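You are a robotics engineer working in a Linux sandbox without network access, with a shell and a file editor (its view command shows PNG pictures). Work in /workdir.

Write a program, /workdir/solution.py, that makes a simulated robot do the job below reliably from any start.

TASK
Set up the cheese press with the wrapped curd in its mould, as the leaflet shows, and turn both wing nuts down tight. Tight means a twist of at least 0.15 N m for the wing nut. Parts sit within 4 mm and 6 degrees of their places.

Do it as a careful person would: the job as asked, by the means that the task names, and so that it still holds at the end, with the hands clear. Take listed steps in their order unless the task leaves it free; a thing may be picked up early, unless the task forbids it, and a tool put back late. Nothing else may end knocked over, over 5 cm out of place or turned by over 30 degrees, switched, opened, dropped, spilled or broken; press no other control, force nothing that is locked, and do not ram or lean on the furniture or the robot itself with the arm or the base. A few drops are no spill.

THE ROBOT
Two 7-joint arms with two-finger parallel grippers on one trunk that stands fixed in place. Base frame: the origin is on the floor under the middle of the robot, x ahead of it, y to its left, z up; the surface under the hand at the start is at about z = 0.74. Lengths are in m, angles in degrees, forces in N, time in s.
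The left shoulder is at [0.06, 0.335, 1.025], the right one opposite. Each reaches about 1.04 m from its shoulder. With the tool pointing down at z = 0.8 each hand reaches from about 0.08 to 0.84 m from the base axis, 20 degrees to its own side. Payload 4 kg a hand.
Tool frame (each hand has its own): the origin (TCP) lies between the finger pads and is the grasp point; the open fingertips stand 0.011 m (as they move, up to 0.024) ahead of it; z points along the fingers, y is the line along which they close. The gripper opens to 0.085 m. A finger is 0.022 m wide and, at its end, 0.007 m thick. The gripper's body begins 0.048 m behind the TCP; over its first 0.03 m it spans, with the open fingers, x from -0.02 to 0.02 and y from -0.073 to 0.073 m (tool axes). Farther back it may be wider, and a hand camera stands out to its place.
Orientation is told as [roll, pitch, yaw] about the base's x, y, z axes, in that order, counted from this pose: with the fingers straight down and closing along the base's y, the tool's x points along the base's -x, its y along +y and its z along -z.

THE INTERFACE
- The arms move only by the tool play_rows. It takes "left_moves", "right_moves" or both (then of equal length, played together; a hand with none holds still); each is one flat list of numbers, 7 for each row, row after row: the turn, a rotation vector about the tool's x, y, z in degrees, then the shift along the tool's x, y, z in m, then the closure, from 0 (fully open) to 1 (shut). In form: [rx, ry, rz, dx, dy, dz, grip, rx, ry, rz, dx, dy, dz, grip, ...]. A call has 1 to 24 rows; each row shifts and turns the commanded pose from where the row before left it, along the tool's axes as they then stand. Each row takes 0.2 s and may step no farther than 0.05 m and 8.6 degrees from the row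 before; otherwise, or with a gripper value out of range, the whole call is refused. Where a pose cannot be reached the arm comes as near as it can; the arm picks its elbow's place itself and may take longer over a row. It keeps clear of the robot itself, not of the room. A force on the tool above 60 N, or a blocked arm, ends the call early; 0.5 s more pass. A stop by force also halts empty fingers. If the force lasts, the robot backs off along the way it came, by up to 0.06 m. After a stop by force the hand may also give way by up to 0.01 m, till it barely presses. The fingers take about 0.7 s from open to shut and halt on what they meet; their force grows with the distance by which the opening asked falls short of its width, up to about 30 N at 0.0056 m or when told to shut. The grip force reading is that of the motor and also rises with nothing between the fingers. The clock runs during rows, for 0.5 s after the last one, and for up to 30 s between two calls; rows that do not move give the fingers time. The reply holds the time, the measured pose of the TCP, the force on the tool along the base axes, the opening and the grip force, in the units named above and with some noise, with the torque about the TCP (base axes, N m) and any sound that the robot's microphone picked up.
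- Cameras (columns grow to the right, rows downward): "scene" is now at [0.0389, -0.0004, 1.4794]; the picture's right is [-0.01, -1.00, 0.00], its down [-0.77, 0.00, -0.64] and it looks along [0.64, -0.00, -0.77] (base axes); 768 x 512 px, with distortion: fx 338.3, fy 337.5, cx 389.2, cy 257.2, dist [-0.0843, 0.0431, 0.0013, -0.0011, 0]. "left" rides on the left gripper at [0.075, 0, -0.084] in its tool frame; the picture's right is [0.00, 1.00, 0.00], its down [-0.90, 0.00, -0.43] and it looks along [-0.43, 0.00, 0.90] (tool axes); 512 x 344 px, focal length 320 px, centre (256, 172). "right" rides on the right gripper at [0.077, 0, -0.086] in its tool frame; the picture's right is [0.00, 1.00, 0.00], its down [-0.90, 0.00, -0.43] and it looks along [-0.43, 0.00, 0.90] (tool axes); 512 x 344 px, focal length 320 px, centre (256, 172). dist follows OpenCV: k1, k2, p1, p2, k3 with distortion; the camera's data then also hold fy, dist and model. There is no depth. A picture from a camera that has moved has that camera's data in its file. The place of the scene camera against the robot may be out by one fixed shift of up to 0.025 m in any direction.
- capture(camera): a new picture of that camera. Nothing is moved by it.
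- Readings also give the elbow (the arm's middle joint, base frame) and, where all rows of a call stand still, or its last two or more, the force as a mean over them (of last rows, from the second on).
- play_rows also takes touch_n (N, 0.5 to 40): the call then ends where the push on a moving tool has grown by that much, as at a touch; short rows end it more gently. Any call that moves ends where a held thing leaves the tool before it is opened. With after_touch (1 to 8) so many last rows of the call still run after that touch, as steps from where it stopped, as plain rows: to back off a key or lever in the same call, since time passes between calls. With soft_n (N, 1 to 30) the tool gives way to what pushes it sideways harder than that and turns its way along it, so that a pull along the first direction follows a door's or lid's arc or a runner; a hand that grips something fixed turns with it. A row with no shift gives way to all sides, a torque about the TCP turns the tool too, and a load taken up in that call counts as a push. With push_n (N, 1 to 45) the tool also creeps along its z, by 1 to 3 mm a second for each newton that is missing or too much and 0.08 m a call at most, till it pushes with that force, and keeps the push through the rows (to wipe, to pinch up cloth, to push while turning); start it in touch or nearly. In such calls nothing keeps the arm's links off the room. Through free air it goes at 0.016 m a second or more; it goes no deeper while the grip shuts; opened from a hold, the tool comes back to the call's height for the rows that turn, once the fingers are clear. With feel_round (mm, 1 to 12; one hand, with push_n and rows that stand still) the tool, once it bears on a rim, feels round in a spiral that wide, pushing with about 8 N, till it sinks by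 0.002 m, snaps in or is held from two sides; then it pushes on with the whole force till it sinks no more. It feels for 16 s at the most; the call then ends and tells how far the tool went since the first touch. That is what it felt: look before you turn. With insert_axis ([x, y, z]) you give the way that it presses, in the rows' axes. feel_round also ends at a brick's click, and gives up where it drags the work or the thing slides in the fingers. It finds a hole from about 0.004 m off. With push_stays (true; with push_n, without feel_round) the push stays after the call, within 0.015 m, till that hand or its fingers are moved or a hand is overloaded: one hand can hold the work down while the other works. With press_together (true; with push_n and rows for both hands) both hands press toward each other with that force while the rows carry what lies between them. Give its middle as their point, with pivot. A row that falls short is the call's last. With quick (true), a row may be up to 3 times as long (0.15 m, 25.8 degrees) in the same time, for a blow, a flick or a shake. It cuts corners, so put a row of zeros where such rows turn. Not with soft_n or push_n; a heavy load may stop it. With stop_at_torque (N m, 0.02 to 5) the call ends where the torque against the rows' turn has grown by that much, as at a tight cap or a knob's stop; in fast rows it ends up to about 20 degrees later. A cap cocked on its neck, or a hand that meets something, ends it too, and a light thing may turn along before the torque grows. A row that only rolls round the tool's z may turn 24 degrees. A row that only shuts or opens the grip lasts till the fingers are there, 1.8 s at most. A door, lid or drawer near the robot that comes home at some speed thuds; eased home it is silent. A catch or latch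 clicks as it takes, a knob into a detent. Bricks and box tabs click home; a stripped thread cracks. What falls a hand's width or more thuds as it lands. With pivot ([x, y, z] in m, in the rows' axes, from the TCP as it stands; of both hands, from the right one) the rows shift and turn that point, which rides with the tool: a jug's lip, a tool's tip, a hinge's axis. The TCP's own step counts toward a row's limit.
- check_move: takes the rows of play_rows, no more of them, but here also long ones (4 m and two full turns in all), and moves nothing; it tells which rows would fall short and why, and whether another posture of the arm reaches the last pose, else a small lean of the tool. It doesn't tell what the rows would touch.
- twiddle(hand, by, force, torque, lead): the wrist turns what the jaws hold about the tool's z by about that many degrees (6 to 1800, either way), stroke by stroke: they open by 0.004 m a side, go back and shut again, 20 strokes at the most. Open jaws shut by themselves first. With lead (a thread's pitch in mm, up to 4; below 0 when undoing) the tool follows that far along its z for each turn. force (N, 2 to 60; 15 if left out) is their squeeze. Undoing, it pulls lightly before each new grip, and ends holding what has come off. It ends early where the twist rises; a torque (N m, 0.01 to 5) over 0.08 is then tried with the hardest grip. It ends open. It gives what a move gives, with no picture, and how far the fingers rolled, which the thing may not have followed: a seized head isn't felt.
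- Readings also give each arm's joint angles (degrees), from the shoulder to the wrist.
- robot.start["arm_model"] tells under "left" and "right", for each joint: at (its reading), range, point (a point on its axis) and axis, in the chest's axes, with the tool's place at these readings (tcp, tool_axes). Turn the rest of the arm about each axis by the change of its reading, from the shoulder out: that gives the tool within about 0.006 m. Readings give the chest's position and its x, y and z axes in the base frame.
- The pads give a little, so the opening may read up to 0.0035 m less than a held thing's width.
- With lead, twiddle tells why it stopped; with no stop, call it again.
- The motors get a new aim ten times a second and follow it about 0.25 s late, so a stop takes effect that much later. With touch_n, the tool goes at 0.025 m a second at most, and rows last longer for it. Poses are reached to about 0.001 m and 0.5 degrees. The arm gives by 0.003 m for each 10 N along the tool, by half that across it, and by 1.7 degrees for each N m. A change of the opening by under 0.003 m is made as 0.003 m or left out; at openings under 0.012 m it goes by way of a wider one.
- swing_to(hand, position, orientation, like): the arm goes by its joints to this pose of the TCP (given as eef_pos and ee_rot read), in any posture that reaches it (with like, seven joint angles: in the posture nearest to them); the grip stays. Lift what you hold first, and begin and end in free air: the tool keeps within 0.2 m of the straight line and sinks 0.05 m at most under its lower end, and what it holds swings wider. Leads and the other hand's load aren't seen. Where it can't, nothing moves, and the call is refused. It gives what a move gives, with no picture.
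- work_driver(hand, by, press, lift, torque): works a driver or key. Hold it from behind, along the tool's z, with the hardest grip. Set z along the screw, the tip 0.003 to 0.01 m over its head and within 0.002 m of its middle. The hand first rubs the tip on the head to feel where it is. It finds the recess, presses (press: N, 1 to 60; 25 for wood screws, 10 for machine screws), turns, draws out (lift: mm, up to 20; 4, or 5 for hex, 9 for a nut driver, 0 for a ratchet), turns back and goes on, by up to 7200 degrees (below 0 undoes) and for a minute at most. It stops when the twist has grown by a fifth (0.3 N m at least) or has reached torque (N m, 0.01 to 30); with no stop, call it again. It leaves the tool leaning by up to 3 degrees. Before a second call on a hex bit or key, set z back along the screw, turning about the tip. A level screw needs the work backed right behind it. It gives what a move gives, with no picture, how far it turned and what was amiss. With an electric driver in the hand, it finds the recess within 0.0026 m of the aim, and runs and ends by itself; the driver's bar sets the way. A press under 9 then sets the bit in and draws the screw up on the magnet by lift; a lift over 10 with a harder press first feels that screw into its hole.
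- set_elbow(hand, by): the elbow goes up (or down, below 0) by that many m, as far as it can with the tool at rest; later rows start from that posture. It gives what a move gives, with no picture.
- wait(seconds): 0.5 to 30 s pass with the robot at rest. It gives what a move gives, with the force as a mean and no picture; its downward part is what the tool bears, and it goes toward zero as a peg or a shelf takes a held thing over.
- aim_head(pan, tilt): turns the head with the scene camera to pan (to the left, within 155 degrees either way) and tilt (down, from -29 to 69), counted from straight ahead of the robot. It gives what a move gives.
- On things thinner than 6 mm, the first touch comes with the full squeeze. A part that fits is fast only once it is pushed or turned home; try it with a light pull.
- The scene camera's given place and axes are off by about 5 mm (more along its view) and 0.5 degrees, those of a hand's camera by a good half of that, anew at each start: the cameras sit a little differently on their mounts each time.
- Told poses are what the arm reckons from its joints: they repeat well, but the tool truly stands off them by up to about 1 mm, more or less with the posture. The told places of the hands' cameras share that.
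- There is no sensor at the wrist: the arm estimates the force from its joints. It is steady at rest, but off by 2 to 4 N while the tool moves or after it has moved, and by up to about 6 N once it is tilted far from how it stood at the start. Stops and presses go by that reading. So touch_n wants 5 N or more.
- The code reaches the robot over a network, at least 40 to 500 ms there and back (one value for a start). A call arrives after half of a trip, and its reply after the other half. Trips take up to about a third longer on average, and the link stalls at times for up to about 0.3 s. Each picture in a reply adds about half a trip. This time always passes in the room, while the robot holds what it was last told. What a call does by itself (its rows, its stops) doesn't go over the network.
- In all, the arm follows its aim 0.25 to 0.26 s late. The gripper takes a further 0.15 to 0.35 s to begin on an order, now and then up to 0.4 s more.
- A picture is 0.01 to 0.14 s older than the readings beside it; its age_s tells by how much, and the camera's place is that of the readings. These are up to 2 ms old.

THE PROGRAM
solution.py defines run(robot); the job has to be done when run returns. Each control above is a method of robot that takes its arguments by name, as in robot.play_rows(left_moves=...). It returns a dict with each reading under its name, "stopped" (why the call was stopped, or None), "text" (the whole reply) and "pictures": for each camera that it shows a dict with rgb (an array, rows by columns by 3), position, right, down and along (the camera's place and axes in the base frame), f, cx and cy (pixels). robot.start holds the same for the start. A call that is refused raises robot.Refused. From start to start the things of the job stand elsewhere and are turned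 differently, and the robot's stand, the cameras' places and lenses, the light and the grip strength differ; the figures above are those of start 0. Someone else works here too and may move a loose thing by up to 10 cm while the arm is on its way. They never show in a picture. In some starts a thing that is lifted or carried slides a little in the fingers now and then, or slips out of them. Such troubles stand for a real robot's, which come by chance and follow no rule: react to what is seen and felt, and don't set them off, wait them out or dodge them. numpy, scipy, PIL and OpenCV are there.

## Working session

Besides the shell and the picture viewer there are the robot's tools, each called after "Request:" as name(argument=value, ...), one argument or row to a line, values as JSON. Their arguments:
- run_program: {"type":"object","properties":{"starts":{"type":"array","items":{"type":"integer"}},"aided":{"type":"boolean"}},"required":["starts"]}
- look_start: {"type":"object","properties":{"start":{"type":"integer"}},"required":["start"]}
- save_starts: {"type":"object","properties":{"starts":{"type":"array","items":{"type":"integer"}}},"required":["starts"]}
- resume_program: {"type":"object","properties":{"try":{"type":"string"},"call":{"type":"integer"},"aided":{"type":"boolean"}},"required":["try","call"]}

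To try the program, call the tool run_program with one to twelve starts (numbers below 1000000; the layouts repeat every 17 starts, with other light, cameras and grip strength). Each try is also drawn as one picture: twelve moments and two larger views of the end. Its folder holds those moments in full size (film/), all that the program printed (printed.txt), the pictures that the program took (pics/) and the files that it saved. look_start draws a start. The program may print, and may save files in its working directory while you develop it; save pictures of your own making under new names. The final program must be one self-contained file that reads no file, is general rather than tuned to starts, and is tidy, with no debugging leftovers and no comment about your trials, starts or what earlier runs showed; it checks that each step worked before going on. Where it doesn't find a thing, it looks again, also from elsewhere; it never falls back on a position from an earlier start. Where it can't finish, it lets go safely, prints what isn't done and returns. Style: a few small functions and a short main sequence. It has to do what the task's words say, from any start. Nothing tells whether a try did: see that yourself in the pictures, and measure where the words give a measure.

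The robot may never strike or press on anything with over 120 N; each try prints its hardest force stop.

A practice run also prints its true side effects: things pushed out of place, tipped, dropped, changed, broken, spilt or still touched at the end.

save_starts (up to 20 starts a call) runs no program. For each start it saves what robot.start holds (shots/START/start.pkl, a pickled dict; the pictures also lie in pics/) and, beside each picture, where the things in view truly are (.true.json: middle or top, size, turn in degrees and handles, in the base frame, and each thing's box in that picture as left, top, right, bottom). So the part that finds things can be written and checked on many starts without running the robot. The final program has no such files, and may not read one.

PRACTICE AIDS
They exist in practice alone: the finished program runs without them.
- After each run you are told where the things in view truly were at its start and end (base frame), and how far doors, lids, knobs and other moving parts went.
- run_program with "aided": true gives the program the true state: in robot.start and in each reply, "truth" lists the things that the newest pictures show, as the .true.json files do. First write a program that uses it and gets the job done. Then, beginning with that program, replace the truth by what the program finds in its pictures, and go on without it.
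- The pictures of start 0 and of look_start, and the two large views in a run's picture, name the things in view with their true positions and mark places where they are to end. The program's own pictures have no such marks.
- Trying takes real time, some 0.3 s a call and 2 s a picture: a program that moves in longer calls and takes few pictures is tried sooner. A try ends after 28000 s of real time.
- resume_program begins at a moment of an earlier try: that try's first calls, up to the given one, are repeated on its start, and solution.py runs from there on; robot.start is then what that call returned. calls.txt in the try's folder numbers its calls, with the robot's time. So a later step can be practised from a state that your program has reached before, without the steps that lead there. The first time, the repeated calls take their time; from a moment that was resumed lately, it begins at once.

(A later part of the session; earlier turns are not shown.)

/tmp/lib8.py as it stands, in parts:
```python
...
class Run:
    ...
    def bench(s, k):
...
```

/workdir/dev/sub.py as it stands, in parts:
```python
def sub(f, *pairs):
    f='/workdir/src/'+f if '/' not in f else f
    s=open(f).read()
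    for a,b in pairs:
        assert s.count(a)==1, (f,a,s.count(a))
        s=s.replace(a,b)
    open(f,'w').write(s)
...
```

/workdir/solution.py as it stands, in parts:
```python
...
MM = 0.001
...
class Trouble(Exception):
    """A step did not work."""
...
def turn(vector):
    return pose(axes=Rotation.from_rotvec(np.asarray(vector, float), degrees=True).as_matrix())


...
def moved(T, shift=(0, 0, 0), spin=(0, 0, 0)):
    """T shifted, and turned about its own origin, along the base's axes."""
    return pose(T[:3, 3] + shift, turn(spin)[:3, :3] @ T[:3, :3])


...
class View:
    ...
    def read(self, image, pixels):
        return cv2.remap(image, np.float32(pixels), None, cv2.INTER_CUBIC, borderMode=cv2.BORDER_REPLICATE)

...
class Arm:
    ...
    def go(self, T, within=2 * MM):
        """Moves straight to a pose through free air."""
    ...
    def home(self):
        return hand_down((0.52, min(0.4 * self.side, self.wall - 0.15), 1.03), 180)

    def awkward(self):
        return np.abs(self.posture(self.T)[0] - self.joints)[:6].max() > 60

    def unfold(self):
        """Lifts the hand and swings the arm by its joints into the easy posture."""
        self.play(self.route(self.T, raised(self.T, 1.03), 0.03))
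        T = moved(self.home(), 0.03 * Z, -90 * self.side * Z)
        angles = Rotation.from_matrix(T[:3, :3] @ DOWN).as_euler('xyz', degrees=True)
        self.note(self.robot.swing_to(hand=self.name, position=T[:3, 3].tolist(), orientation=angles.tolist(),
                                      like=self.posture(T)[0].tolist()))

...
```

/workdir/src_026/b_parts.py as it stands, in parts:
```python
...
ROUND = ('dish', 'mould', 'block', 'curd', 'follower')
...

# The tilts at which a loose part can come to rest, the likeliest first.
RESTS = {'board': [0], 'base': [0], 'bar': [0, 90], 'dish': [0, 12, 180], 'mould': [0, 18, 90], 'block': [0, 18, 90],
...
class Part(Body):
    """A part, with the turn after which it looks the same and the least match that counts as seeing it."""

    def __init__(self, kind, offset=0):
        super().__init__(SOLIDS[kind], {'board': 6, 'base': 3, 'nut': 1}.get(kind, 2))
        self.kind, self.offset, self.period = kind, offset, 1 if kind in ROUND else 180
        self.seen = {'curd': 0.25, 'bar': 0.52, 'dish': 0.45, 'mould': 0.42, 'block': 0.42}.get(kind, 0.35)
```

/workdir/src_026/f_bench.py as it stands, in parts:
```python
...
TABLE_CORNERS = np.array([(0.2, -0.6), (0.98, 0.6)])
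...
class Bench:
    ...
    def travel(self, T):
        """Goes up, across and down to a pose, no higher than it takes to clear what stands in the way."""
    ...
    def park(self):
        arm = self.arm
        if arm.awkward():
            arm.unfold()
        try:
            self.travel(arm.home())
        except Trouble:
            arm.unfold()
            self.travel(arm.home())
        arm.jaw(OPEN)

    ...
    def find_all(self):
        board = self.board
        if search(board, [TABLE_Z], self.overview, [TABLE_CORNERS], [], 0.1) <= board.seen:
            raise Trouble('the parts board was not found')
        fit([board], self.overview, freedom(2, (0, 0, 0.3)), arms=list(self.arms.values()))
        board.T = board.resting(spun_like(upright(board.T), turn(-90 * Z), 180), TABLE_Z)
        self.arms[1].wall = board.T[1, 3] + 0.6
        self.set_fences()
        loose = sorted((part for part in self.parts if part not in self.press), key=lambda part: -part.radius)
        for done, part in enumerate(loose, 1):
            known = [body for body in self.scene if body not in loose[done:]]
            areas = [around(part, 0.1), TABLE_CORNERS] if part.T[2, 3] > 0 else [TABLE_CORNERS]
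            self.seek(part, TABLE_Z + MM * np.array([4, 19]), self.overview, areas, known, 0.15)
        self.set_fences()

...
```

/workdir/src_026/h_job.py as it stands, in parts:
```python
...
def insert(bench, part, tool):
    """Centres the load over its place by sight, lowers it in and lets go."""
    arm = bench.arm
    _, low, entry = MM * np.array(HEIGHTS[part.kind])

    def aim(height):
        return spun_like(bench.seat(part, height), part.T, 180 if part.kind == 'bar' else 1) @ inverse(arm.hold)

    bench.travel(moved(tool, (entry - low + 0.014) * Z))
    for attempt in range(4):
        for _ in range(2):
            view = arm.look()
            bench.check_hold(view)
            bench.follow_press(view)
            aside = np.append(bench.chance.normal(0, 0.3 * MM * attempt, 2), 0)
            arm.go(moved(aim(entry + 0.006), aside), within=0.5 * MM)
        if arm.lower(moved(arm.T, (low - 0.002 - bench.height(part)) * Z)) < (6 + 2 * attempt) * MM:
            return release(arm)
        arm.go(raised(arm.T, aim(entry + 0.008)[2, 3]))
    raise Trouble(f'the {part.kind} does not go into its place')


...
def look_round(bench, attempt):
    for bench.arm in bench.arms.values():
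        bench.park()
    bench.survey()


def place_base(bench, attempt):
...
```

```bash
cd /workdir; awk -F'[][ ]' '$2>=1456 && $2<=2100' runs/026_start83/log.txt | grep -E "hold|n7 v1|n8 v1|lower|PRINT|=====|plan nut" | cut -c1-220 | tail -62; echo; for r in runs/02[3456]_*; do awk -v r=$r '/===== put_on nut/{n=1} /===== run_down/{n=0} n && /lower ends/ && / z 0.9[0-9]+/{printf "%s ", $6} END{print r}' $r/log.txt; done
```

```text
[1559 1936s p257] plan nut 2s left grip 0 | [ 0.5838 -0.03    0.7785] lean 0 q [ 19.  65. -40.  59.  39.  68. -64.] | [ 0.399  -0.0481  0.9185] lean 0 q [ 25.  40. -40.  84.  27.  66.  53.]
[1572 1955s p258] lower ends 0.2 above; z 0.7787 F [-0.1  0.2 -0.3] q [ 34.  59.   0.  60.  -0.  61. -43.]
[1577 1960s p259]   hold 0.71 nut [ 0.5836 -0.0298  0.7652] tilt 0.2 yaw -171.0 ERR [0.7 0.3 0.4] foot 1.2 true tilt 1 yaw 9.0 [ 0.7  0.  28.4] [  -0.1 -179.9    0.3] w 0.018 gf 31.8
[1585 1971s p260]   hold 0.69 nut [ 0.3987 -0.0481  0.9193] tilt 1.1 yaw 51.5 ERR [-0.3 -0.3  1.5] foot 1.2 true tilt 0 yaw -129.0 [ 0.5  0.2 27.5] [ -9.4 179.1  -1. ] w 0.0176 gf 31.5
[1585 1971s p260]   fit 0.72 n7 v1 base [0.402  0.0297 0.7411] tilt 0.0 yaw 87.9 ERR [0.  0.7 1.3] foot 1.1 true tilt 0 yaw -92.0
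[1590 1975s p261]   hold 0.65 nut [ 0.3993 -0.0477  0.9102] tilt 1.3 yaw 46.8 ERR [0.  0.3 1.4] foot 2.0 true tilt 1 yaw -133.0 [ 0.3 -0.1 27.5] [-17.5 178.2   0.4] w 0.0176 gf 32.0
[1590 1975s p261]   fit 0.73 n7 v1 base [0.4022 0.0299 0.7411] tilt 0.0 yaw 87.9 ERR [0.2 0.9 1.3] foot 1.1 true tilt 0 yaw -92.0
[1595 1982s p261] lower ends 3.0 above; z 0.9186 F [ 0.3 -0.7  0.2] q [ 28.  37. -32.  84.  20.  64.  58.]
[1617 2004s p265]   press 0.46 rel [-0.2 -0.7 75.6] follower [0.4028 0.0296 0.8161] tilt 1.5 yaw 87.6 ERR [0.4 1.3 0.3] foot -0.5 true tilt 0 yaw -56.0
[1617 2004s p265] ===== put_on nut real 2860 cpu 444
[1637 2030s p269]   press 0.50 rel [-0.2 -0.7 75.6] follower [0.4037 0.03   0.8172] tilt 1.5 yaw 87.7 ERR [1.3 1.7 1.3] foot 0.6 true tilt 0 yaw -56.0
[1650 2049s p272] plan nut 0s right
[1650 2049s p272] plan nut 2s right grip 2 | [ 0.5103 -0.3032  0.7714] lean 18 q [-26.  45. -40. 123.  90.  24. 104.] | [ 0.5791 -0.1533  0.7804] lean 0 q [  -2.   56.  -40.   83.   40.   56. -108.]
[1659 2062s p273] lower ends -1.0 above; z 0.7704 F [1.1 0.6 1.9] q [-37.  55. -59. 122.  94.  41. 105.]
[1664 2067s p274]   hold 0.68 nut [ 0.5128 -0.2927  0.766 ] tilt 88.0 yaw 12.0 ERR [-1.   0.3  2.4] foot 8.1 true tilt 90 yaw 13.0 [ 2.3  9.  19.7] [  -2.  -127.8  123.9] w 0.0196 gf 31.7
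[1670 2080s p274] lower ends 11.0 above; z 0.7807 F [ 0.5 -1.2  3.8] q [  3.  53. -29.  83.  29.  52. -71.]
[1686 2101s p277] plan nut 0s right
[1686 2101s p277] plan nut 3s right grip 1 | [ 0.582  -0.1429  0.774 ] lean 0 q [ -1.  57. -40.  81.  41.  56.  15.] | [ 0.5887 -0.0417  0.775 ] lean 75 q [ -7.  93. -40.  35. -24.  93. 121.]
[1695 2117s p278] lower ends 2.8 above; z 0.7708 F [2.5 0.8 1.5] q [ -5.  61. -49.  81.  50.  60.   9.]
[1700 2122s p279]   hold 0.66 nut [ 0.5727 -0.1628  0.7715] tilt 88.6 yaw 151.8 ERR [0.9 0.2 0.8] foot 6.5 true tilt 89 yaw 152.0 [-22.1  -0.3  13.9] [-84.1  59.6 -80.8] w 0.0392 gf 28.6
[1706 2132s p279] lower ends 10.7 above; z 0.7788 F [ 1.  -1.8  3.6] q [-12. 105. -88.  36.  24.  91. 104.]
[1721 2153s p282] plan nut 1s right grip 0 | [ 0.5846 -0.033   0.7794] lean 0 q [ 11.  61. -40.  69.  39.  63. -44.] | [0.4058 0.1082 0.919 ] lean 0 q [ 32.  46. -40.  72.  29.  72.  16.]
[1729 2167s p283] lower ends -0.4 above; z 0.7790 F [ 3.1 -0.1  1.9] q [ 14.  60. -33.  69.  33.  61. -41.]
[1734 2173s p284]   hold 0.72 nut [ 0.5836 -0.0324  0.7658] tilt 0.6 yaw -170.5 ERR [0.5 0.5 1. ] foot 0.7 true tilt 0 yaw -170.0 [-0.9 -0.2 28.3] [  -0.2 -179.6   -0.8] w 0.018 gf 32.0
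[1741 2182s p285]   hold 0.68 nut [0.4064 0.107  0.9193] tilt 0.4 yaw -91.7 ERR [ 0.4 -0.   0.5] foot 1.2 true tilt 1 yaw -92.0 [-1.3 -0.1 28.6] [  -0.6 -180.    -0.8] w 0.018 gf 31.4
[1741 2182s p285]   fit 0.66 n8 v1 base [0.4029 0.0302 0.7416] tilt 0.0 yaw 87.9 ERR [0.9 1.2 1.8] foot 1.6 true tilt 0 yaw -92.0
[1746 2187s p286]   hold 0.68 nut [0.4054 0.1071 0.911 ] tilt 0.1 yaw -92.1 ERR [ 0.4 -0.9  0.2] foot 1.0 true tilt 0 yaw -92.0 [-1.8 -0.1 29. ] [  0.8 179.9   0.8] w 0.018 gf 31.8
[1746 2187s p286]   fit 0.64 n8 v1 base [0.4028 0.0299 0.7416] tilt 0.0 yaw 87.9 ERR [0.8 0.9 1.8] foot 1.6 true tilt 0 yaw -92.0
[1750 2192s p286] lower ends 13.5 above; z 0.9310 F [0.8 0.8 0.8] q [ 27.  49. -53.  71.  39.  78.   9.]
[1753 2194s p287]   hold 0.70 nut [0.406  0.1075 0.9138] tilt 0.2 yaw -92.1 ERR [-0.  -0.5 -0. ] foot 0.8 true tilt 0 yaw -92.0 [-1.8 -0.1 29. ] [  0.7 179.8   0.8] w 0.018 gf 32.0
[1753 2194s p287]   fit 0.65 n8 v1 base [0.4028 0.0301 0.7416] tilt 0.0 yaw 87.9 ERR [0.8 1.1 1.8] foot 1.6 true tilt 0 yaw -92.0
[1758 2198s p288]   hold 0.70 nut [0.4051 0.1086 0.9111] tilt 0.5 yaw -92.2 ERR [ 0.1 -0.3  0.3] foot 0.0 true tilt 1 yaw -92.0 [-1.9 -0.1 29.2] [  0.7 179.6   0.7] w 0.018 gf 31.6
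[1758 2198s p288]   fit 0.65 n8 v1 base [0.4028 0.0304 0.7416] tilt 0.0 yaw 87.9 ERR [0.8 1.4 1.8] foot 1.6 true tilt 0 yaw -92.0
[1763 2205s p288] lower ends 14.5 above; z 0.9323 F [0.3 0.  1.3] q [ 27.  49. -53.  71.  38.  77.  10.]
[1766 2207s p289]   hold 0.68 nut [0.4053 0.1084 0.9143] tilt 2.5 yaw -92.6 ERR [ 0.5 -0.2 -0.5] foot 0.9 true tilt 3 yaw -93.0 [-2.3 -0.  29. ] [ -0.  177.1   1.1] w 0.018 gf 31.7
[1766 2207s p289]   fit 0.65 n8 v1 base [0.4028 0.0302 0.7416] tilt 0.0 yaw 87.9 ERR [0.8 1.2 1.8] foot 1.6 true tilt 0 yaw -92.0
[1770 2210s p290]   hold 0.67 nut [0.4073 0.1089 0.9113] tilt 0.3 yaw -92.4 ERR [ 0.3 -0.2 -0.5] foot 0.2 true tilt 0 yaw -92.0 [-2.3 -0.  29.1] [ -0.4 177.2   1.3] w 0.018 gf 32.0
[1770 2210s p290]   fit 0.62 n8 v1 base [0.4029 0.0303 0.7416] tilt 0.0 yaw 87.9 ERR [0.9 1.3 1.8] foot 1.6 true tilt 0 yaw -92.0
[1775 2217s p290] lower ends 13.7 above; z 0.9315 F [1.  0.3 0.3] q [ 25.  47. -53.  74.  38.  73.  10.]
[1778 2219s p291]   hold 0.64 nut [0.4063 0.1077 0.9142] tilt 0.7 yaw -92.4 ERR [ 0.4 -0.2 -0.6] foot 0.1 true tilt 1 yaw -92.0 [-2.4  0.  29.1] [ -0.4 176.4   1.5] w 0.018 gf 31.7
[1778 2219s p291]   fit 0.61 n8 v1 base [0.4031 0.0302 0.7416] tilt 0.0 yaw 87.9 ERR [1.1 1.2 1.8] foot 1.6 true tilt 0 yaw -92.0
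[1783 2223s p292]   hold 0.66 nut [0.4058 0.1085 0.9113] tilt 0.3 yaw -92.4 ERR [ 0.7 -0.5 -0.5] foot 0.2 true tilt 1 yaw -92.0 [-2.4 -0.2 28.9] [ -0.6 176.6   1.5] w 0.018 gf 31.8
[1783 2223s p292]   fit 0.61 n8 v1 base [0.4029 0.0302 0.7416] tilt 0.0 yaw 87.9 ERR [0.9 1.2 1.8] foot 1.6 true tilt 0 yaw -92.0
[1788 2230s p292] lower ends 15.5 above; z 0.9331 F [-0.1 -0.5  0.6] q [ 26.  47. -53.  74.  37.  73.  11.]
[1789 2230s p292] PRINT Mishap: the nut does not go into its place
[1797 2242s p292] lower ends 7.8 above; z 0.7783 F [0.7 0.4 1.7] q [-10.  65. -60.  82.  59.  67.  91.]
[1883 2327s p308]   press 0.46 rel [-0.2 -0.7 75.6] follower [0.4029 0.0296 0.8161] tilt 1.5 yaw 87.6 ERR [0.5 1.3 0.2] foot -0.5 true tilt 0 yaw -56.0
[1904 2355s p312]   press 0.50 rel [-0.2 -0.7 75.6] follower [0.4038 0.03   0.8171] tilt 1.5 yaw 87.7 ERR [1.4 1.7 1.2] foot 0.5 true tilt 0 yaw -56.0
[1918 2376s p315] plan nut 2s right grip 0 | [ 0.5817 -0.1511  0.7793] lean 0 q [ -2.  57. -40.  82.  40.  56. -78.] | [0.4059 0.1082 0.9189] lean 0 q [ 32.  46. -40.  72.  29.  72. 121.]
[1926 2388s p316] lower ends -0.3 above; z 0.7790 F [0.5 0.5 1.3] q [  8.  51. -19.  83.  20.  49. -64.]
[1931 2393s p317]   hold 0.76 nut [ 0.5816 -0.1509  0.7644] tilt 1.2 yaw -30.1 ERR [0.3 1.1 0.6] foot 1.2 true tilt 0 yaw -30.0 [-0.4 -0.4 29.1] [-179.2    0.     0.8] w 0.018 gf 31.8
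[1939 2408s p318]   hold 0.73 nut [0.4071 0.108  0.9197] tilt 0.5 yaw -162.7 ERR [1.1 1.1 0.9] foot 1.7 true tilt 0 yaw -162.0 [-0.5  0.  28.7] [-179.3    6.8   -0.5] w 0.018 gf 31.7
[1939 2408s p318]   fit 0.69 n8 v1 base [0.4031 0.0306 0.7415] tilt 0.0 yaw 87.9 ERR [1.1 1.6 1.7] foot 1.5 true tilt 0 yaw -92.0
[1944 2412s p319]   hold 0.73 nut [0.4058 0.1086 0.9122] tilt 0.3 yaw -163.0 ERR [0.8 0.6 1.4] foot 2.1 true tilt 1 yaw -163.0 [-0.4  0.2 28.5] [-179.4    7.1   -0.6] w 0.018 gf 31.6
[1944 2412s p319]   fit 0.69 n8 v1 base [0.4028 0.0306 0.7415] tilt 0.0 yaw 87.9 ERR [0.8 1.6 1.7] foot 1.5 true tilt 0 yaw -92.0
[1949 2419s p319] lower ends 2.4 above; z 0.9194 F [ 2.6 -0.5  1.7] q [ 22.  57. -69.  72.  51.  83. 108.]
[1969 2445s p323]   press 0.44 rel [-0.2 -0.7 75.6] follower [0.4039 0.0301 0.8171] tilt 1.5 yaw 87.5 ERR [1.5 0.8 1.3] foot 0.6 true tilt 0 yaw -56.0
[1969 2445s p323] ===== run_down nut real 3301 cpu 484
[1978 2461s p324] lower ends 0.3 above; z 0.9124 F [3.2 0.3 1.4] q [ 14.  32. -39.  98.  23.  59. -17.]
[2048 2632s p325] lower ends -0.2 above; z 0.9119 F [2.1 0.8 0.8] q [ 14.  32. -39.  98.  23.  58. -17.]
[2048 2632s p325] ===== run_down nut real 3580 cpu 486
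[2060 2647s p326] lower ends 0.3 above; z 0.9124 F [ 2.  -0.8  3.4] q [ 36.  44. -30.  72.  21.  69. -49.]

2.7 3.4 runs/023_start18
2.6 4.0 runs/023_start19
2.7 3.7 runs/023_start20
2.5 3.7 runs/023_start21
2.6 3.3 runs/023_start22
2.8 3.3 runs/023_start24
3.2 2.3 runs/023_start25
2.6 2.6 runs/023_start27
2.5 3.1 runs/023_start30
runs/023_start31
0.9 1.4 runs/023_start32
runs/023_start33
runs/024_start34
3.2 3.6 runs/024_start39
3.1 3.3 runs/024_start40
2.8 2.8 runs/024_start41
2.9 3.7 runs/024_start42
2.4 2.9 runs/024_start43
2.2 2.5 runs/024_start45
2.6 2.6 runs/024_start46
2.8 3.4 runs/024_start47
2.7 1.9 runs/024_start48
2.7 2.5 runs/024_start49
2.1 3.6 runs/024_start50
3.2 2.9 runs/025_start51
runs/025_start52
runs/025_start53
3.2 runs/025_start54
runs/025_start55
runs/025_start56
2.6 1.6 runs/025_start57
runs/025_start58
runs/025_start59
2.8 3.1 runs/025_start60
runs/025_start61
runs/025_start62
3.3 2.8 runs/026_start70
2.5 2.6 runs/026_start71
2.7 3.1 runs/026_start73
2.8 3.3 runs/026_start76
runs/026_start77
3.1 3.1 runs/026_start78
15.0 2.1 3.0 runs/026_start79
3.3 2.8 runs/026_start80
2.9 3.4 runs/026_start81
2.9 1.9 runs/026_start82
14.5 14.0 14.2 14.0 14.2 13.7 13.8 13.4 3.0 13.5 14.5 13.7 15.5 2.4 runs/026_start83
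3.0 2.9 runs/026_start84
```

```bash
cd /workdir; for s in 81 84 80; do grep -B6 -A3 UNFOLD runs/026_start$s/log.txt | cut -c1-240; echo; done; grep -h ELBOW runs/026_*/log.txt | awk '{print $4,$5}' | sort | uniq -c; grep -c ELBOW runs/026_*/log.txt
```

```text
[586 868s p95]   press 0.72 rel [ 0.2 -0.5 29.6] mould [0.3864 0.1188 0.7702] tilt 0.4 yaw 62.6 ERR [-0.5  0.6  0.2] foot 0.0 true tilt 0 yaw 94.0
[586 868s p95]   press 0.00 rel [ 2.  -1.  36.5] curd [0.386  0.117  0.7772] tilt 0.2 yaw -87.7 ERR [0.  0.  1.4] foot 1.1 true tilt 0 yaw -121.0
[586 868s p95]   press 0.48 rel [ 0.6 -0.6 76.3] follower [0.3863 0.1184 0.8169] tilt 0.2 yaw 2.9 ERR [-0.7 -0.5  1.1] foot 0.8 true tilt 0 yaw -11.0
[586 868s p95]   press 0.67 rel [ 0.3  0.1 89.9] block [0.387  0.1187 0.8305] tilt 0.2 yaw 122.6 ERR [-0.1  0.7  0.5] foot 0.5 true tilt 0 yaw 53.0
[586 868s p95] seated True [  0.6  -0.9 124.1] bar [0.386  0.1184 0.8647] tilt 0.0 yaw 92.6 ERR [0.  0.4 0.7] foot 0.7 true tilt 0 yaw -87.0
[586 868s p95] ===== put_on nut real 1530 cpu 160
[588 881s p95] UNFOLD left [-32.8, 26.3, -39.1, 75.9, 16.3, 83.5, 84.8]
[608 910s p99]   fit 0.74 n7 v4 base [0.3864 0.1192 0.7405] tilt 0.0 yaw -87.5 ERR [-0.6  0.2  0.7] foot 0.5 true tilt 0 yaw 93.0
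[608 910s p99]   fit 0.76 n1 v4 base [0.3863 0.1193 0.7404] tilt 0.0 yaw -87.4 ERR [-0.7  0.3  0.6] foot 0.4 true tilt 0 yaw 93.0 lens right [-2.9  0.1  0.9] [0.04 0.1  0.21]
[608 910s p99]   press 0.71 rel [ 0.5  0.5 26.5] dish [0.3868 0.1188 0.7669] tilt 0.2 yaw -117.2 ERR [-1.2  0.8  0.9] foot 0.7 true tilt 0 yaw 0.0

[614 784s p95]   press 0.73 rel [ 0.9  0.8 30.8] mould [0.4092 0.0321 0.7723] tilt 0.3 yaw 9.0 ERR [0.1 0.9 2.3] foot 2.2 true tilt 0 yaw 89.0
[614 784s p95]   press 0.07 rel [ 0.5  1.7 36.4] curd [0.4083 0.0315 0.7779] tilt 0.1 yaw 98.7 ERR [0.3 0.5 2.2] foot 1.9 true tilt 0 yaw 95.0
[614 784s p95]   press 0.64 rel [ 0.5  0.2 75.5] follower [0.4098 0.0318 0.817 ] tilt 0.3 yaw -96.3 ERR [-0.1 -0.2  1.1] foot 0.9 true tilt 0 yaw 87.0
[614 784s p95]   press 0.73 rel [ 0.8 -0.4 90.9] block [0.4104 0.0322 0.8324] tilt 0.4 yaw 143.2 ERR [0.2 0.2 2.4] foot 2.3 true tilt 0 yaw 166.0
[614 784s p95] seated True [  0.8   0.5 124.3] bar [0.4094 0.032  0.8658] tilt 0.0 yaw 98.5 ERR [-0.6  1.   1.8] foot 1.8 true tilt 0 yaw -81.0
[614 784s p95] ===== put_on nut real 1501 cpu 166
[616 797s p95] UNFOLD left [-32.0, 26.1, -37.8, 75.8, 15.9, 83.6, 85.1]
[639 823s p99]   fit 0.77 n7 v4 base [0.4105 0.0303 0.7402] tilt 0.0 yaw 98.7 ERR [ 0.5 -0.7  0.4] foot 0.2 true tilt 0 yaw -81.0
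[639 823s p99]   fit 0.77 n1 v4 base [0.4102 0.0304 0.7405] tilt 0.0 yaw 98.7 ERR [ 0.2 -0.6  0.7] foot 0.5 true tilt 0 yaw -81.0 lens right [4.  2.6 4.1] [ 0.15  0.16 -0.02]
[639 823s p99]   press 0.77 rel [ 1.3  0.7 27.2] dish [0.4093 0.0316 0.7677] tilt 0.1 yaw 68.6 ERR [ 0.3 -0.4  1.7] foot 1.6 true tilt 0 yaw 75.0

[710 894s p115]   press 0.71 rel [-0.  -0.6 27.1] dish [0.3486 0.0352 0.768 ] tilt 0.2 yaw -166.7 ERR [0.6 0.2 2. ] foot 1.8 true tilt 0 yaw 97.0
[710 894s p115]   press 0.74 rel [ 0.4 -0.8 30.4] mould [0.3485 0.0348 0.7713] tilt 0.3 yaw 103.7 ERR [0.5 0.6 1.3] foot 1.2 true tilt 0 yaw 9.0
[710 894s p115]   press 0.17 rel [ 2.5 -1.6 36.3] curd [0.3483 0.0325 0.7772] tilt 0.5 yaw -76.3 ERR [0.3 0.7 1.5] foot 1.1 true tilt 0 yaw 22.0
[710 894s p115]   press 0.72 rel [ 0.2 -0.1 76.1] follower [0.3492 0.0351 0.817 ] tilt 0.4 yaw 13.7 ERR [0.1 1.  1.2] foot 0.9 true tilt 0 yaw -37.0
[710 894s p115] seated True [ 1.1 -0.3 90.3] block [0.3492 0.0342 0.8312] tilt 0.0 yaw -136.4 ERR [0.2 0.2 1.2] foot 1.2 true tilt 0 yaw -104.0
[710 894s p115] ===== put_on bar real 1566 cpu 175
[712 906s p115] UNFOLD left [-32.9, 26.2, -39.1, 76.1, 16.3, 83.3, 85.0]
[736 934s p119]   fit 0.70 n6 v4 base [0.348  0.0346 0.7407] tilt 0.0 yaw -76.4 ERR [-1.  -0.4  0.9] foot 0.7 true tilt 0 yaw -76.0
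[736 934s p119]   fit 0.71 n1 v4 base [0.348  0.0346 0.7411] tilt 0.0 yaw -76.4 ERR [-1.  -0.4  1.3] foot 1.1 true tilt 0 yaw -76.0 lens right [-1.8  2.2 -1.8] [ 0.5  -0.03  0.04]
[736 934s p119]   press 0.64 rel [-0.  -0.6 27. ] dish [0.3474 0.0345 0.768 ] tilt 0.5 yaw -166.8 ERR [-0.6 -0.5  2. ] foot 1.6 true tilt 0 yaw 97.0

      8 ELBOW left
runs/026_start70/log.txt:1
runs/026_start71/log.txt:0
runs/026_start73/log.txt:0
runs/026_start76/log.txt:1
runs/026_start77/log.txt:3
runs/026_start78/log.txt:0
runs/026_start79/log.txt:0
runs/026_start80/log.txt:0
runs/026_start81/log.txt:1
runs/026_start82/log.txt:1
runs/026_start83/log.txt:0
runs/026_start84/log.txt:1
```

```bash
cd /workdir; awk '/===== tighten/{n++} n>=1' runs/026_start84/log.txt | grep -E "=====|stroke|straddle|FINAL" | cut -c1-200 | head -70
```

```text
[1018 1524s p135] ===== tighten nut real 2449 cpu 206
[1028 1538s p136] straddle gap 0.63 wound 75 nut [ 0.4216 -0.0469  0.8831] tilt 0.0 yaw 151.2 ERR [-0.4 -0.9  0.3] foot 0.1 true tilt 0 yaw 152.0 base [0.41, 0.031, 0.822] -81.0 bar tilt 0
[1032 1543s p136] stroke 16/16 wound 88 w 0.0182 T [ 0.422  -0.0463  0.9109] F [-1.  -1.9  0. ] Tz 0.28 q3 -12.0 true nut 152.0 base -81.0
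[1039 1555s p137] stroke 16/16 wound -51 w 0.0182 T [ 0.4219 -0.0463  0.911 ] F [-0.7 -1.1  0. ] Tz 0.05 q3 -54.0 true nut 136.0 base -81.0
[1042 1558s p138] stroke 16/16 wound -38 w 0.0182 T [ 0.422  -0.0464  0.9109] F [-0.4  0.6 -1.2] Tz 0.05 q3 -49.7 true nut 120.0 base -81.0
[1045 1561s p139] stroke 16/16 wound -25 w 0.0182 T [ 0.422  -0.0464  0.9109] F [ 0.4 -0.1 -0.4] Tz 0.08 q3 -45.3 true nut 104.0 base -81.0
[1048 1564s p140] stroke 16/16 wound -10 w 0.0182 T [ 0.422  -0.0464  0.9108] F [ 0.1 -0.6 -2.3] Tz 0.06 q3 -41.9 true nut 88.0 base -81.0
[1051 1566s p141] stroke 16/16 wound 3 w 0.0182 T [ 0.4219 -0.0464  0.9108] F [-1.2 -0.1  1. ] Tz -0.03 q3 -37.5 true nut 72.0 base -81.0
[1054 1569s p142] stroke 16/16 wound 16 w 0.0182 T [ 0.422  -0.0464  0.9107] F [-1.   0.5  0.9] Tz 0.13 q3 -33.0 true nut 56.0 base -81.0
[1057 1572s p143] stroke 16/16 wound 29 w 0.0182 T [ 0.422  -0.0464  0.9107] F [-1.1 -0.2  1.6] Tz -0.04 q3 -28.6 true nut 40.0 base -81.0
[1060 1575s p144] stroke 16/16 wound 43 w 0.0182 T [ 0.4219 -0.0464  0.9106] F [ 0.   0.5 -0.5] Tz 0.01 q3 -24.1 true nut 24.0 base -81.0
[1063 1579s p145] stroke 16/16 wound 56 w 0.0182 T [ 0.422  -0.0464  0.9106] F [ 1.8  1.1 -0.7] Tz 0.0 q3 -19.8 true nut 8.0 base -81.0
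[1066 1582s p146] stroke 16/16 wound 71 w 0.0182 T [ 0.4219 -0.0463  0.9106] F [-0.1  0.8 -2.1] Tz 0.23 q3 -17.0 true nut -8.0 base -81.0
[1069 1585s p147] stroke 16/16 wound 85 w 0.0182 T [ 0.4219 -0.0463  0.9105] F [ 1.1  1.2 -5. ] Tz 0.14 q3 -12.7 true nut -24.0 base -81.0
[1076 1597s p148] stroke 16/16 wound -55 w 0.0182 T [ 0.4218 -0.0467  0.9112] F [0.1 0.  0.9] Tz -0.05 q3 -54.8 true nut -40.0 base -81.0
[1079 1600s p149] stroke 16/16 wound -42 w 0.0182 T [ 0.4219 -0.0468  0.9111] F [-0.9 -0.6  0.8] Tz 0.05 q3 -50.5 true nut -55.0 base -81.0
[1082 1603s p150] stroke 16/16 wound -27 w 0.0182 T [ 0.4218 -0.0468  0.911 ] F [ 0.7  0.6 -0.2] Tz 0.07 q3 -47.3 true nut -71.0 base -81.0
[1085 1606s p151] stroke 16/16 wound -14 w 0.0182 T [ 0.4217 -0.0467  0.911 ] F [-1.3 -0.6  0. ] Tz 0.05 q3 -42.6 true nut -88.0 base -81.0
[1088 1609s p152] stroke 16/16 wound -1 w 0.0182 T [ 0.4217 -0.0467  0.9109] F [-0.3 -0.7 -0.6] Tz 0.09 q3 -38.2 true nut -104.0 base -81.0
[1091 1612s p153] stroke 16/16 wound 13 w 0.0182 T [ 0.4216 -0.0466  0.9109] F [0.  0.7 0.1] Tz -0.08 q3 -33.8 true nut -119.0 base -81.0
[1094 1614s p154] stroke 16/16 wound 26 w 0.0182 T [ 0.4216 -0.0466  0.9108] F [ 0.1  0.4 -1.4] Tz -0.05 q3 -29.2 true nut -135.0 base -81.0
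[1097 1618s p155] stroke 16/16 wound 40 w 0.0182 T [ 0.4216 -0.0465  0.9108] F [1.1 0.  0. ] Tz -0.18 q3 -24.8 true nut -152.0 base -81.0
[1100 1620s p156] stroke 16/16 wound 54 w 0.0182 T [ 0.4216 -0.0464  0.9107] F [-2.7 -0.8 -0.3] Tz -0.06 q3 -22.3 true nut -167.0 base -81.0
[1103 1623s p157] stroke 16/16 wound 68 w 0.0182 T [ 0.4216 -0.0464  0.9107] F [-0.6  1.3 -0.3] Tz 0.05 q3 -17.8 true nut 177.0 base -81.0
[1106 1626s p158] stroke 16/16 wound 82 w 0.0182 T [ 0.4217 -0.0465  0.9106] F [ 1.5 -0.2  0.8] Tz 0.14 q3 -13.5 true nut 161.0 base -81.0
[1113 1638s p159] stroke 16/16 wound -58 w 0.0168 T [ 0.4217 -0.0462  0.9108] F [0.8 1.2 0.3] Tz 0.11 q3 -55.5 true nut 149.0 base -81.0
[1116 1641s p160] stroke 10/10 wound -50 w 0.0168 T [ 0.4219 -0.0465  0.9108] F [-0.8 -0.9  0.2] Tz 0.04 q3 -52.9 true nut 148.0 base -81.0
[1119 1644s p161] stroke 10/10 wound -41 w 0.0168 T [ 0.4218 -0.0465  0.9107] F [ 0.7 -1.   1.2] Tz 0.22 q3 -51.3 true nut 141.0 base -81.0
[1122 1647s p162] stroke 10/10 wound -33 w 0.0168 T [ 0.4218 -0.0465  0.9107] F [ 1.2 -0.2  0.8] Tz 0.25 q3 -48.6 true nut 132.0 base -81.0
[1125 1650s p163] stroke 10/10 wound -24 w 0.0168 T [ 0.4218 -0.0465  0.9107] F [-1.3 -0.1  1.5] Tz 0.26 q3 -45.8 true nut 123.0 base -81.0
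[1128 1653s p164] stroke 9/10 wound -16 w 0.0172 T [ 0.4218 -0.0465  0.9107] F [ 1.5  1.2 -0.8] Tz 0.27 q3 -43.1 true nut 113.0 base -81.0
[1131 1656s p165] stroke 10/10 wound -8 w 0.0172 T [ 0.4218 -0.0464  0.9106] F [0.6 0.5 1.7] Tz 0.35 q3 -40.4 true nut 104.0 base -81.0
[1134 1658s p166] stroke 6/10 wound -3 w 0.0168 T [ 0.4217 -0.0464  0.9106] F [0.1 0.9 0.5] Tz 0.24 q3 -38.6 true nut 95.0 base -81.0
[1137 1661s p167] stroke 9/10 wound 4 w 0.0175 T [ 0.4214 -0.0465  0.9106] F [-0.1 -1.5  1.3] Tz 0.43 q3 -36.0 true nut 88.0 base -81.0
[1159 1687s p172] ===== tighten nut real 2778 cpu 220
[1169 1705s p173] straddle gap 0.68 wound 8 nut [0.3985 0.1073 0.8837] tilt 0.0 yaw -117.2 ERR [ 0.5 -0.7  0.9] foot 0.7 true tilt 0 yaw 63.0 base [0.41, 0.031, 0.822] -82.0 bar tilt 1
[1173 1710s p173] stroke 16/16 wound 22 w 0.0172 T [0.3989 0.1081 0.9125] F [1.7 0.3 2.3] Tz 0.05 q3 -32.2 true nut 63.0 base -82.0
[1176 1713s p174] stroke 9/10 wound 31 w 0.0168 T [0.3989 0.1079 0.9125] F [3.8 0.6 0. ] Tz 0.27 q3 -31.3 true nut 66.0 base -82.0
[1179 1716s p175] stroke 10/10 wound 40 w 0.0168 T [0.3988 0.1078 0.9124] F [-0.5 -1.1  1.6] Tz 0.22 q3 -28.7 true nut 62.0 base -82.0
[1182 1720s p176] stroke 6/10 wound 45 w 0.0168 T [0.399  0.1079 0.9124] F [-1.  -0.6 -0.5] Tz 0.28 q3 -26.7 true nut 53.0 base -82.0
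[1185 1722s p177] stroke 9/10 wound 53 w 0.0172 T [0.3988 0.1077 0.9124] F [0.6 0.6 0. ] Tz 0.35 q3 -24.4 true nut 45.0 base -82.0
[1188 1725s p178] stroke 10/10 wound 62 w 0.0172 T [0.3987 0.1077 0.9124] F [-0.3 -1.1  1. ] Tz 0.38 q3 -21.6 true nut 37.0 base -82.0
[1191 1728s p179] stroke 9/10 wound 70 w 0.0172 T [0.3986 0.1076 0.9124] F [ 1.2 -2.7  1.7] Tz 0.41 q3 -19.2 true nut 27.0 base -82.0
[1194 1731s p180] stroke 9/10 wound 79 w 0.0172 T [0.3986 0.1076 0.9124] F [-1.5 -1.   1.4] Tz 0.52 q3 -16.5 true nut 18.0 base -82.0
[1197 1734s p181] stroke 9/10 wound 88 w 0.0172 T [0.3985 0.1076 0.9123] F [-0.1  0.1 -0.4] Tz 0.6 q3 -13.9 true nut 8.0 base -82.0
[1221 1769s p186] FINAL dish [ 1.4  0.6 26.9] mould [ 0.9  0.4 30. ] curd [ 0.5  1.7 36.4] follower [ 0.7  0.3 75.3] block [ 0.8 -1.2 90.5] bar [  0.2  -0.7 124.2] nut [-78.   0. 141.] nut [ 78.    0.
```

```bash
cd /workdir; export OMP_NUM_THREADS=1 OPENBLAS_NUM_THREADS=1
cat > /tmp/e3.py <<'EOF'
exec(open('/workdir/dev/sub.py').read())
sub('b_parts.py', ("""        self.seen = {'curd': 0.25, 'bar': 0.52, 'dish': 0.45, 'mould': 0.42, 'block': 0.42}.get(kind, 0.35)
""", """        self.seen = LEAST_MATCH[kind]
"""), ("""# The tilts at which""", """# The least share of its edges that has to be borne out for a part to count as seen.
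LEAST_MATCH = {'board': 0.2, 'base': 0.35, 'bar': 0.52, 'dish': 0.45, 'mould': 0.42, 'block': 0.42,
               'curd': 0.25, 'follower': 0.35, 'nut': 0.35}

# The tilts at which"""),
 ('"""A part, with the turn after which it looks the same and the least match that counts as seeing it."""', '"""A part, with how far along the base its place lies and the turn after which it looks the same."""'))
sub('f_bench.py', ("[TABLE_CORNERS], [], 0.1) <= board.seen", "[TABLE_CORNERS], [], 0.2) <= board.seen"),
 ('''        if arm.awkward():
            arm.unfold()
        try:
            self.travel(arm.home())
        except''', '''        try:
            self.travel(arm.home())
            if arm.awkward():
                raise Trouble('the arm is folded awkwardly')
        except'''))
sub('h_job.py', ('''    for bench.arm in bench.arms.values():
        bench.park()
''', '''    for bench.arm in bench.arms.values():
        if bench.arm.awkward():
            bench.arm.unfold()
        bench.park()
'''), ('''"""Centres the load over its place by sight, lowers it in and lets go."""''', '''"""Centres the load over its place by sight, lowers it in and lets go; where it meets a rim, it tries round about."""'''),
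 ('''    for attempt in range(4):
        for _ in range(2):
''', '''    for attempt in range(12):
        aside = 0.6 * MM * np.sqrt(attempt) * turn(137.5 * attempt * Z)[:3, 0]
        for _ in range(2):
'''), ('''            aside = np.append(bench.chance.normal(0, 0.3 * MM * attempt, 2), 0)
            arm.go(moved(aim(entry + 0.006), aside), within=0.5 * MM)
''', '''            arm.go(moved(aim(entry + 0.006), aside), within=0.35 * MM)
'''), ("< (6 + 2 * attempt) * MM:", "< min(6 + attempt, 10) * MM:"))
EOF
python /tmp/e3.py && ./mk.sh && grep -n "period" solution.py; for k in dish mould curd follower block bar; do echo -n "$k: "; for r in runs/02[3456]_*; do awk -v k=$k '/=====/{n=($0 ~ "put_on " k)} n && /hold/{h++} n && /n[0-9] v1 base/{f=1} n && f && /lower ends/{printf "%s ", $6; f=0}' $r/log.txt; done | tr ' ' '\n' | sort -n | awk '{a[NR]=$1} END{print NR, a[1], a[int(NR/2)], "top:", a[NR-7],a[NR-6],a[NR-5],a[NR-4],a[NR-3],a[NR-2],a[NR-1], a[NR]}'; done
```

```text
86:def wrap(angle, period=360):
87:    return (angle + period / 2) % period - period / 2
98:def spun_like(goal, T, period):
99:    """The goal, turned about its own axis by whole periods to come nearest to T."""
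101:    return goal @ turn((angle - wrap(angle, period)) * Z)
360:        self.kind, self.offset, self.period = kind, offset, 1 if kind in ROUND else 180
556:    period = 360 if rest % 180 else 1 if kind in ROUND else 180
562:    for yaw in np.arange(0, period, np.degrees(7 * MM / body.radius)):
dish: 53 0.7 1.7 top: 6.6 6.6 6.6 6.7 7.5 7.6 7.8 8.1
mould: 45 1.1 2.4 top: 3.1 3.3 3.4 3.6 3.8 5.3 8.0 8.1
curd: 48 -1.5 -0.1 top: 0.5 0.5 0.5 0.7 0.7 0.8 0.9 1.3
follower: 42 -0.7 1.0 top: 1.9 1.9 1.9 2.0 2.1 2.4 2.5 2.7
block: 42 0.4 2.3 top: 2.9 3.0 3.0 3.0 3.0 3.1 3.3 3.6
bar: 37 1.2 2.2 top: 2.5 2.5 2.5 2.6 2.6 2.7 3.0 3.7
```

```bash
cd /workdir; for k in dish mould; do for r in runs/02[3456]_*; do awk -v k=$k -v r=$r '/=====/{n=($0 ~ "put_on " k)} n && /n[0-9] v1 base/{f=1} n && f && /lower ends/{s=s " " $6; if ($6>5) b=1; f=0} END{if (b) print r, k, s}' $r/log.txt; done; done
```

```text
runs/023_start25 dish  6.6 6.6 6.6 6.7 5.6
runs/023_start27 dish  7.5 8.1 7.8 7.6 0.7
runs/023_start30 mould  8.0 8.1 2.4
runs/026_start83 mould  5.3
```

```bash
cd /workdir; export OMP_NUM_THREADS=1 OPENBLAS_NUM_THREADS=1; python - <<'EOF'
exec(open('/workdir/dev/sub.py').read())
sub('h_job.py', ("< min(6 + attempt, 10) * MM:", "< (6 + attempt / 3) * MM:"))
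sub('b_parts.py', ("""        self.kind, self.offset, self.period = kind, offset, 1 if kind in ROUND else 180
        self.seen = LEAST_MATCH[kind]
""", """        self.kind, self.offset, self.seen = kind, offset, LEAST_MATCH[kind]
"""), ('"""A part, with how far along the base its place lies and the turn after which it looks the same."""', '"""A part, with how far from the middle of the base its place lies."""'))
EOF
./mk.sh; timeout 280 python dev/smoke.py 3; grep -E "UNFOLD|PRINT|SHOVE" /tmp/smoke/log.txt; rm data/poses_9.pkl; python dev/t17.py 9; rm -rf src_027; cp -r src src_027
```

```text
[1128] The press is set up and both nuts are tight.
done 792 43s
[1128 791s p188] PRINT The press is set up and both nuts are tight.
9 bas 0.81 1/0 | dis 0.80 1/0 | mou 0.79 1/0 | cur 0.65 1/0 | fol 0.72 1/0 | blo 0.91 1/-0 | bar 0.89 1/0 | nut 0.70 2/0 | nut 0.58 0/1 nuts apart 0.218 74
```

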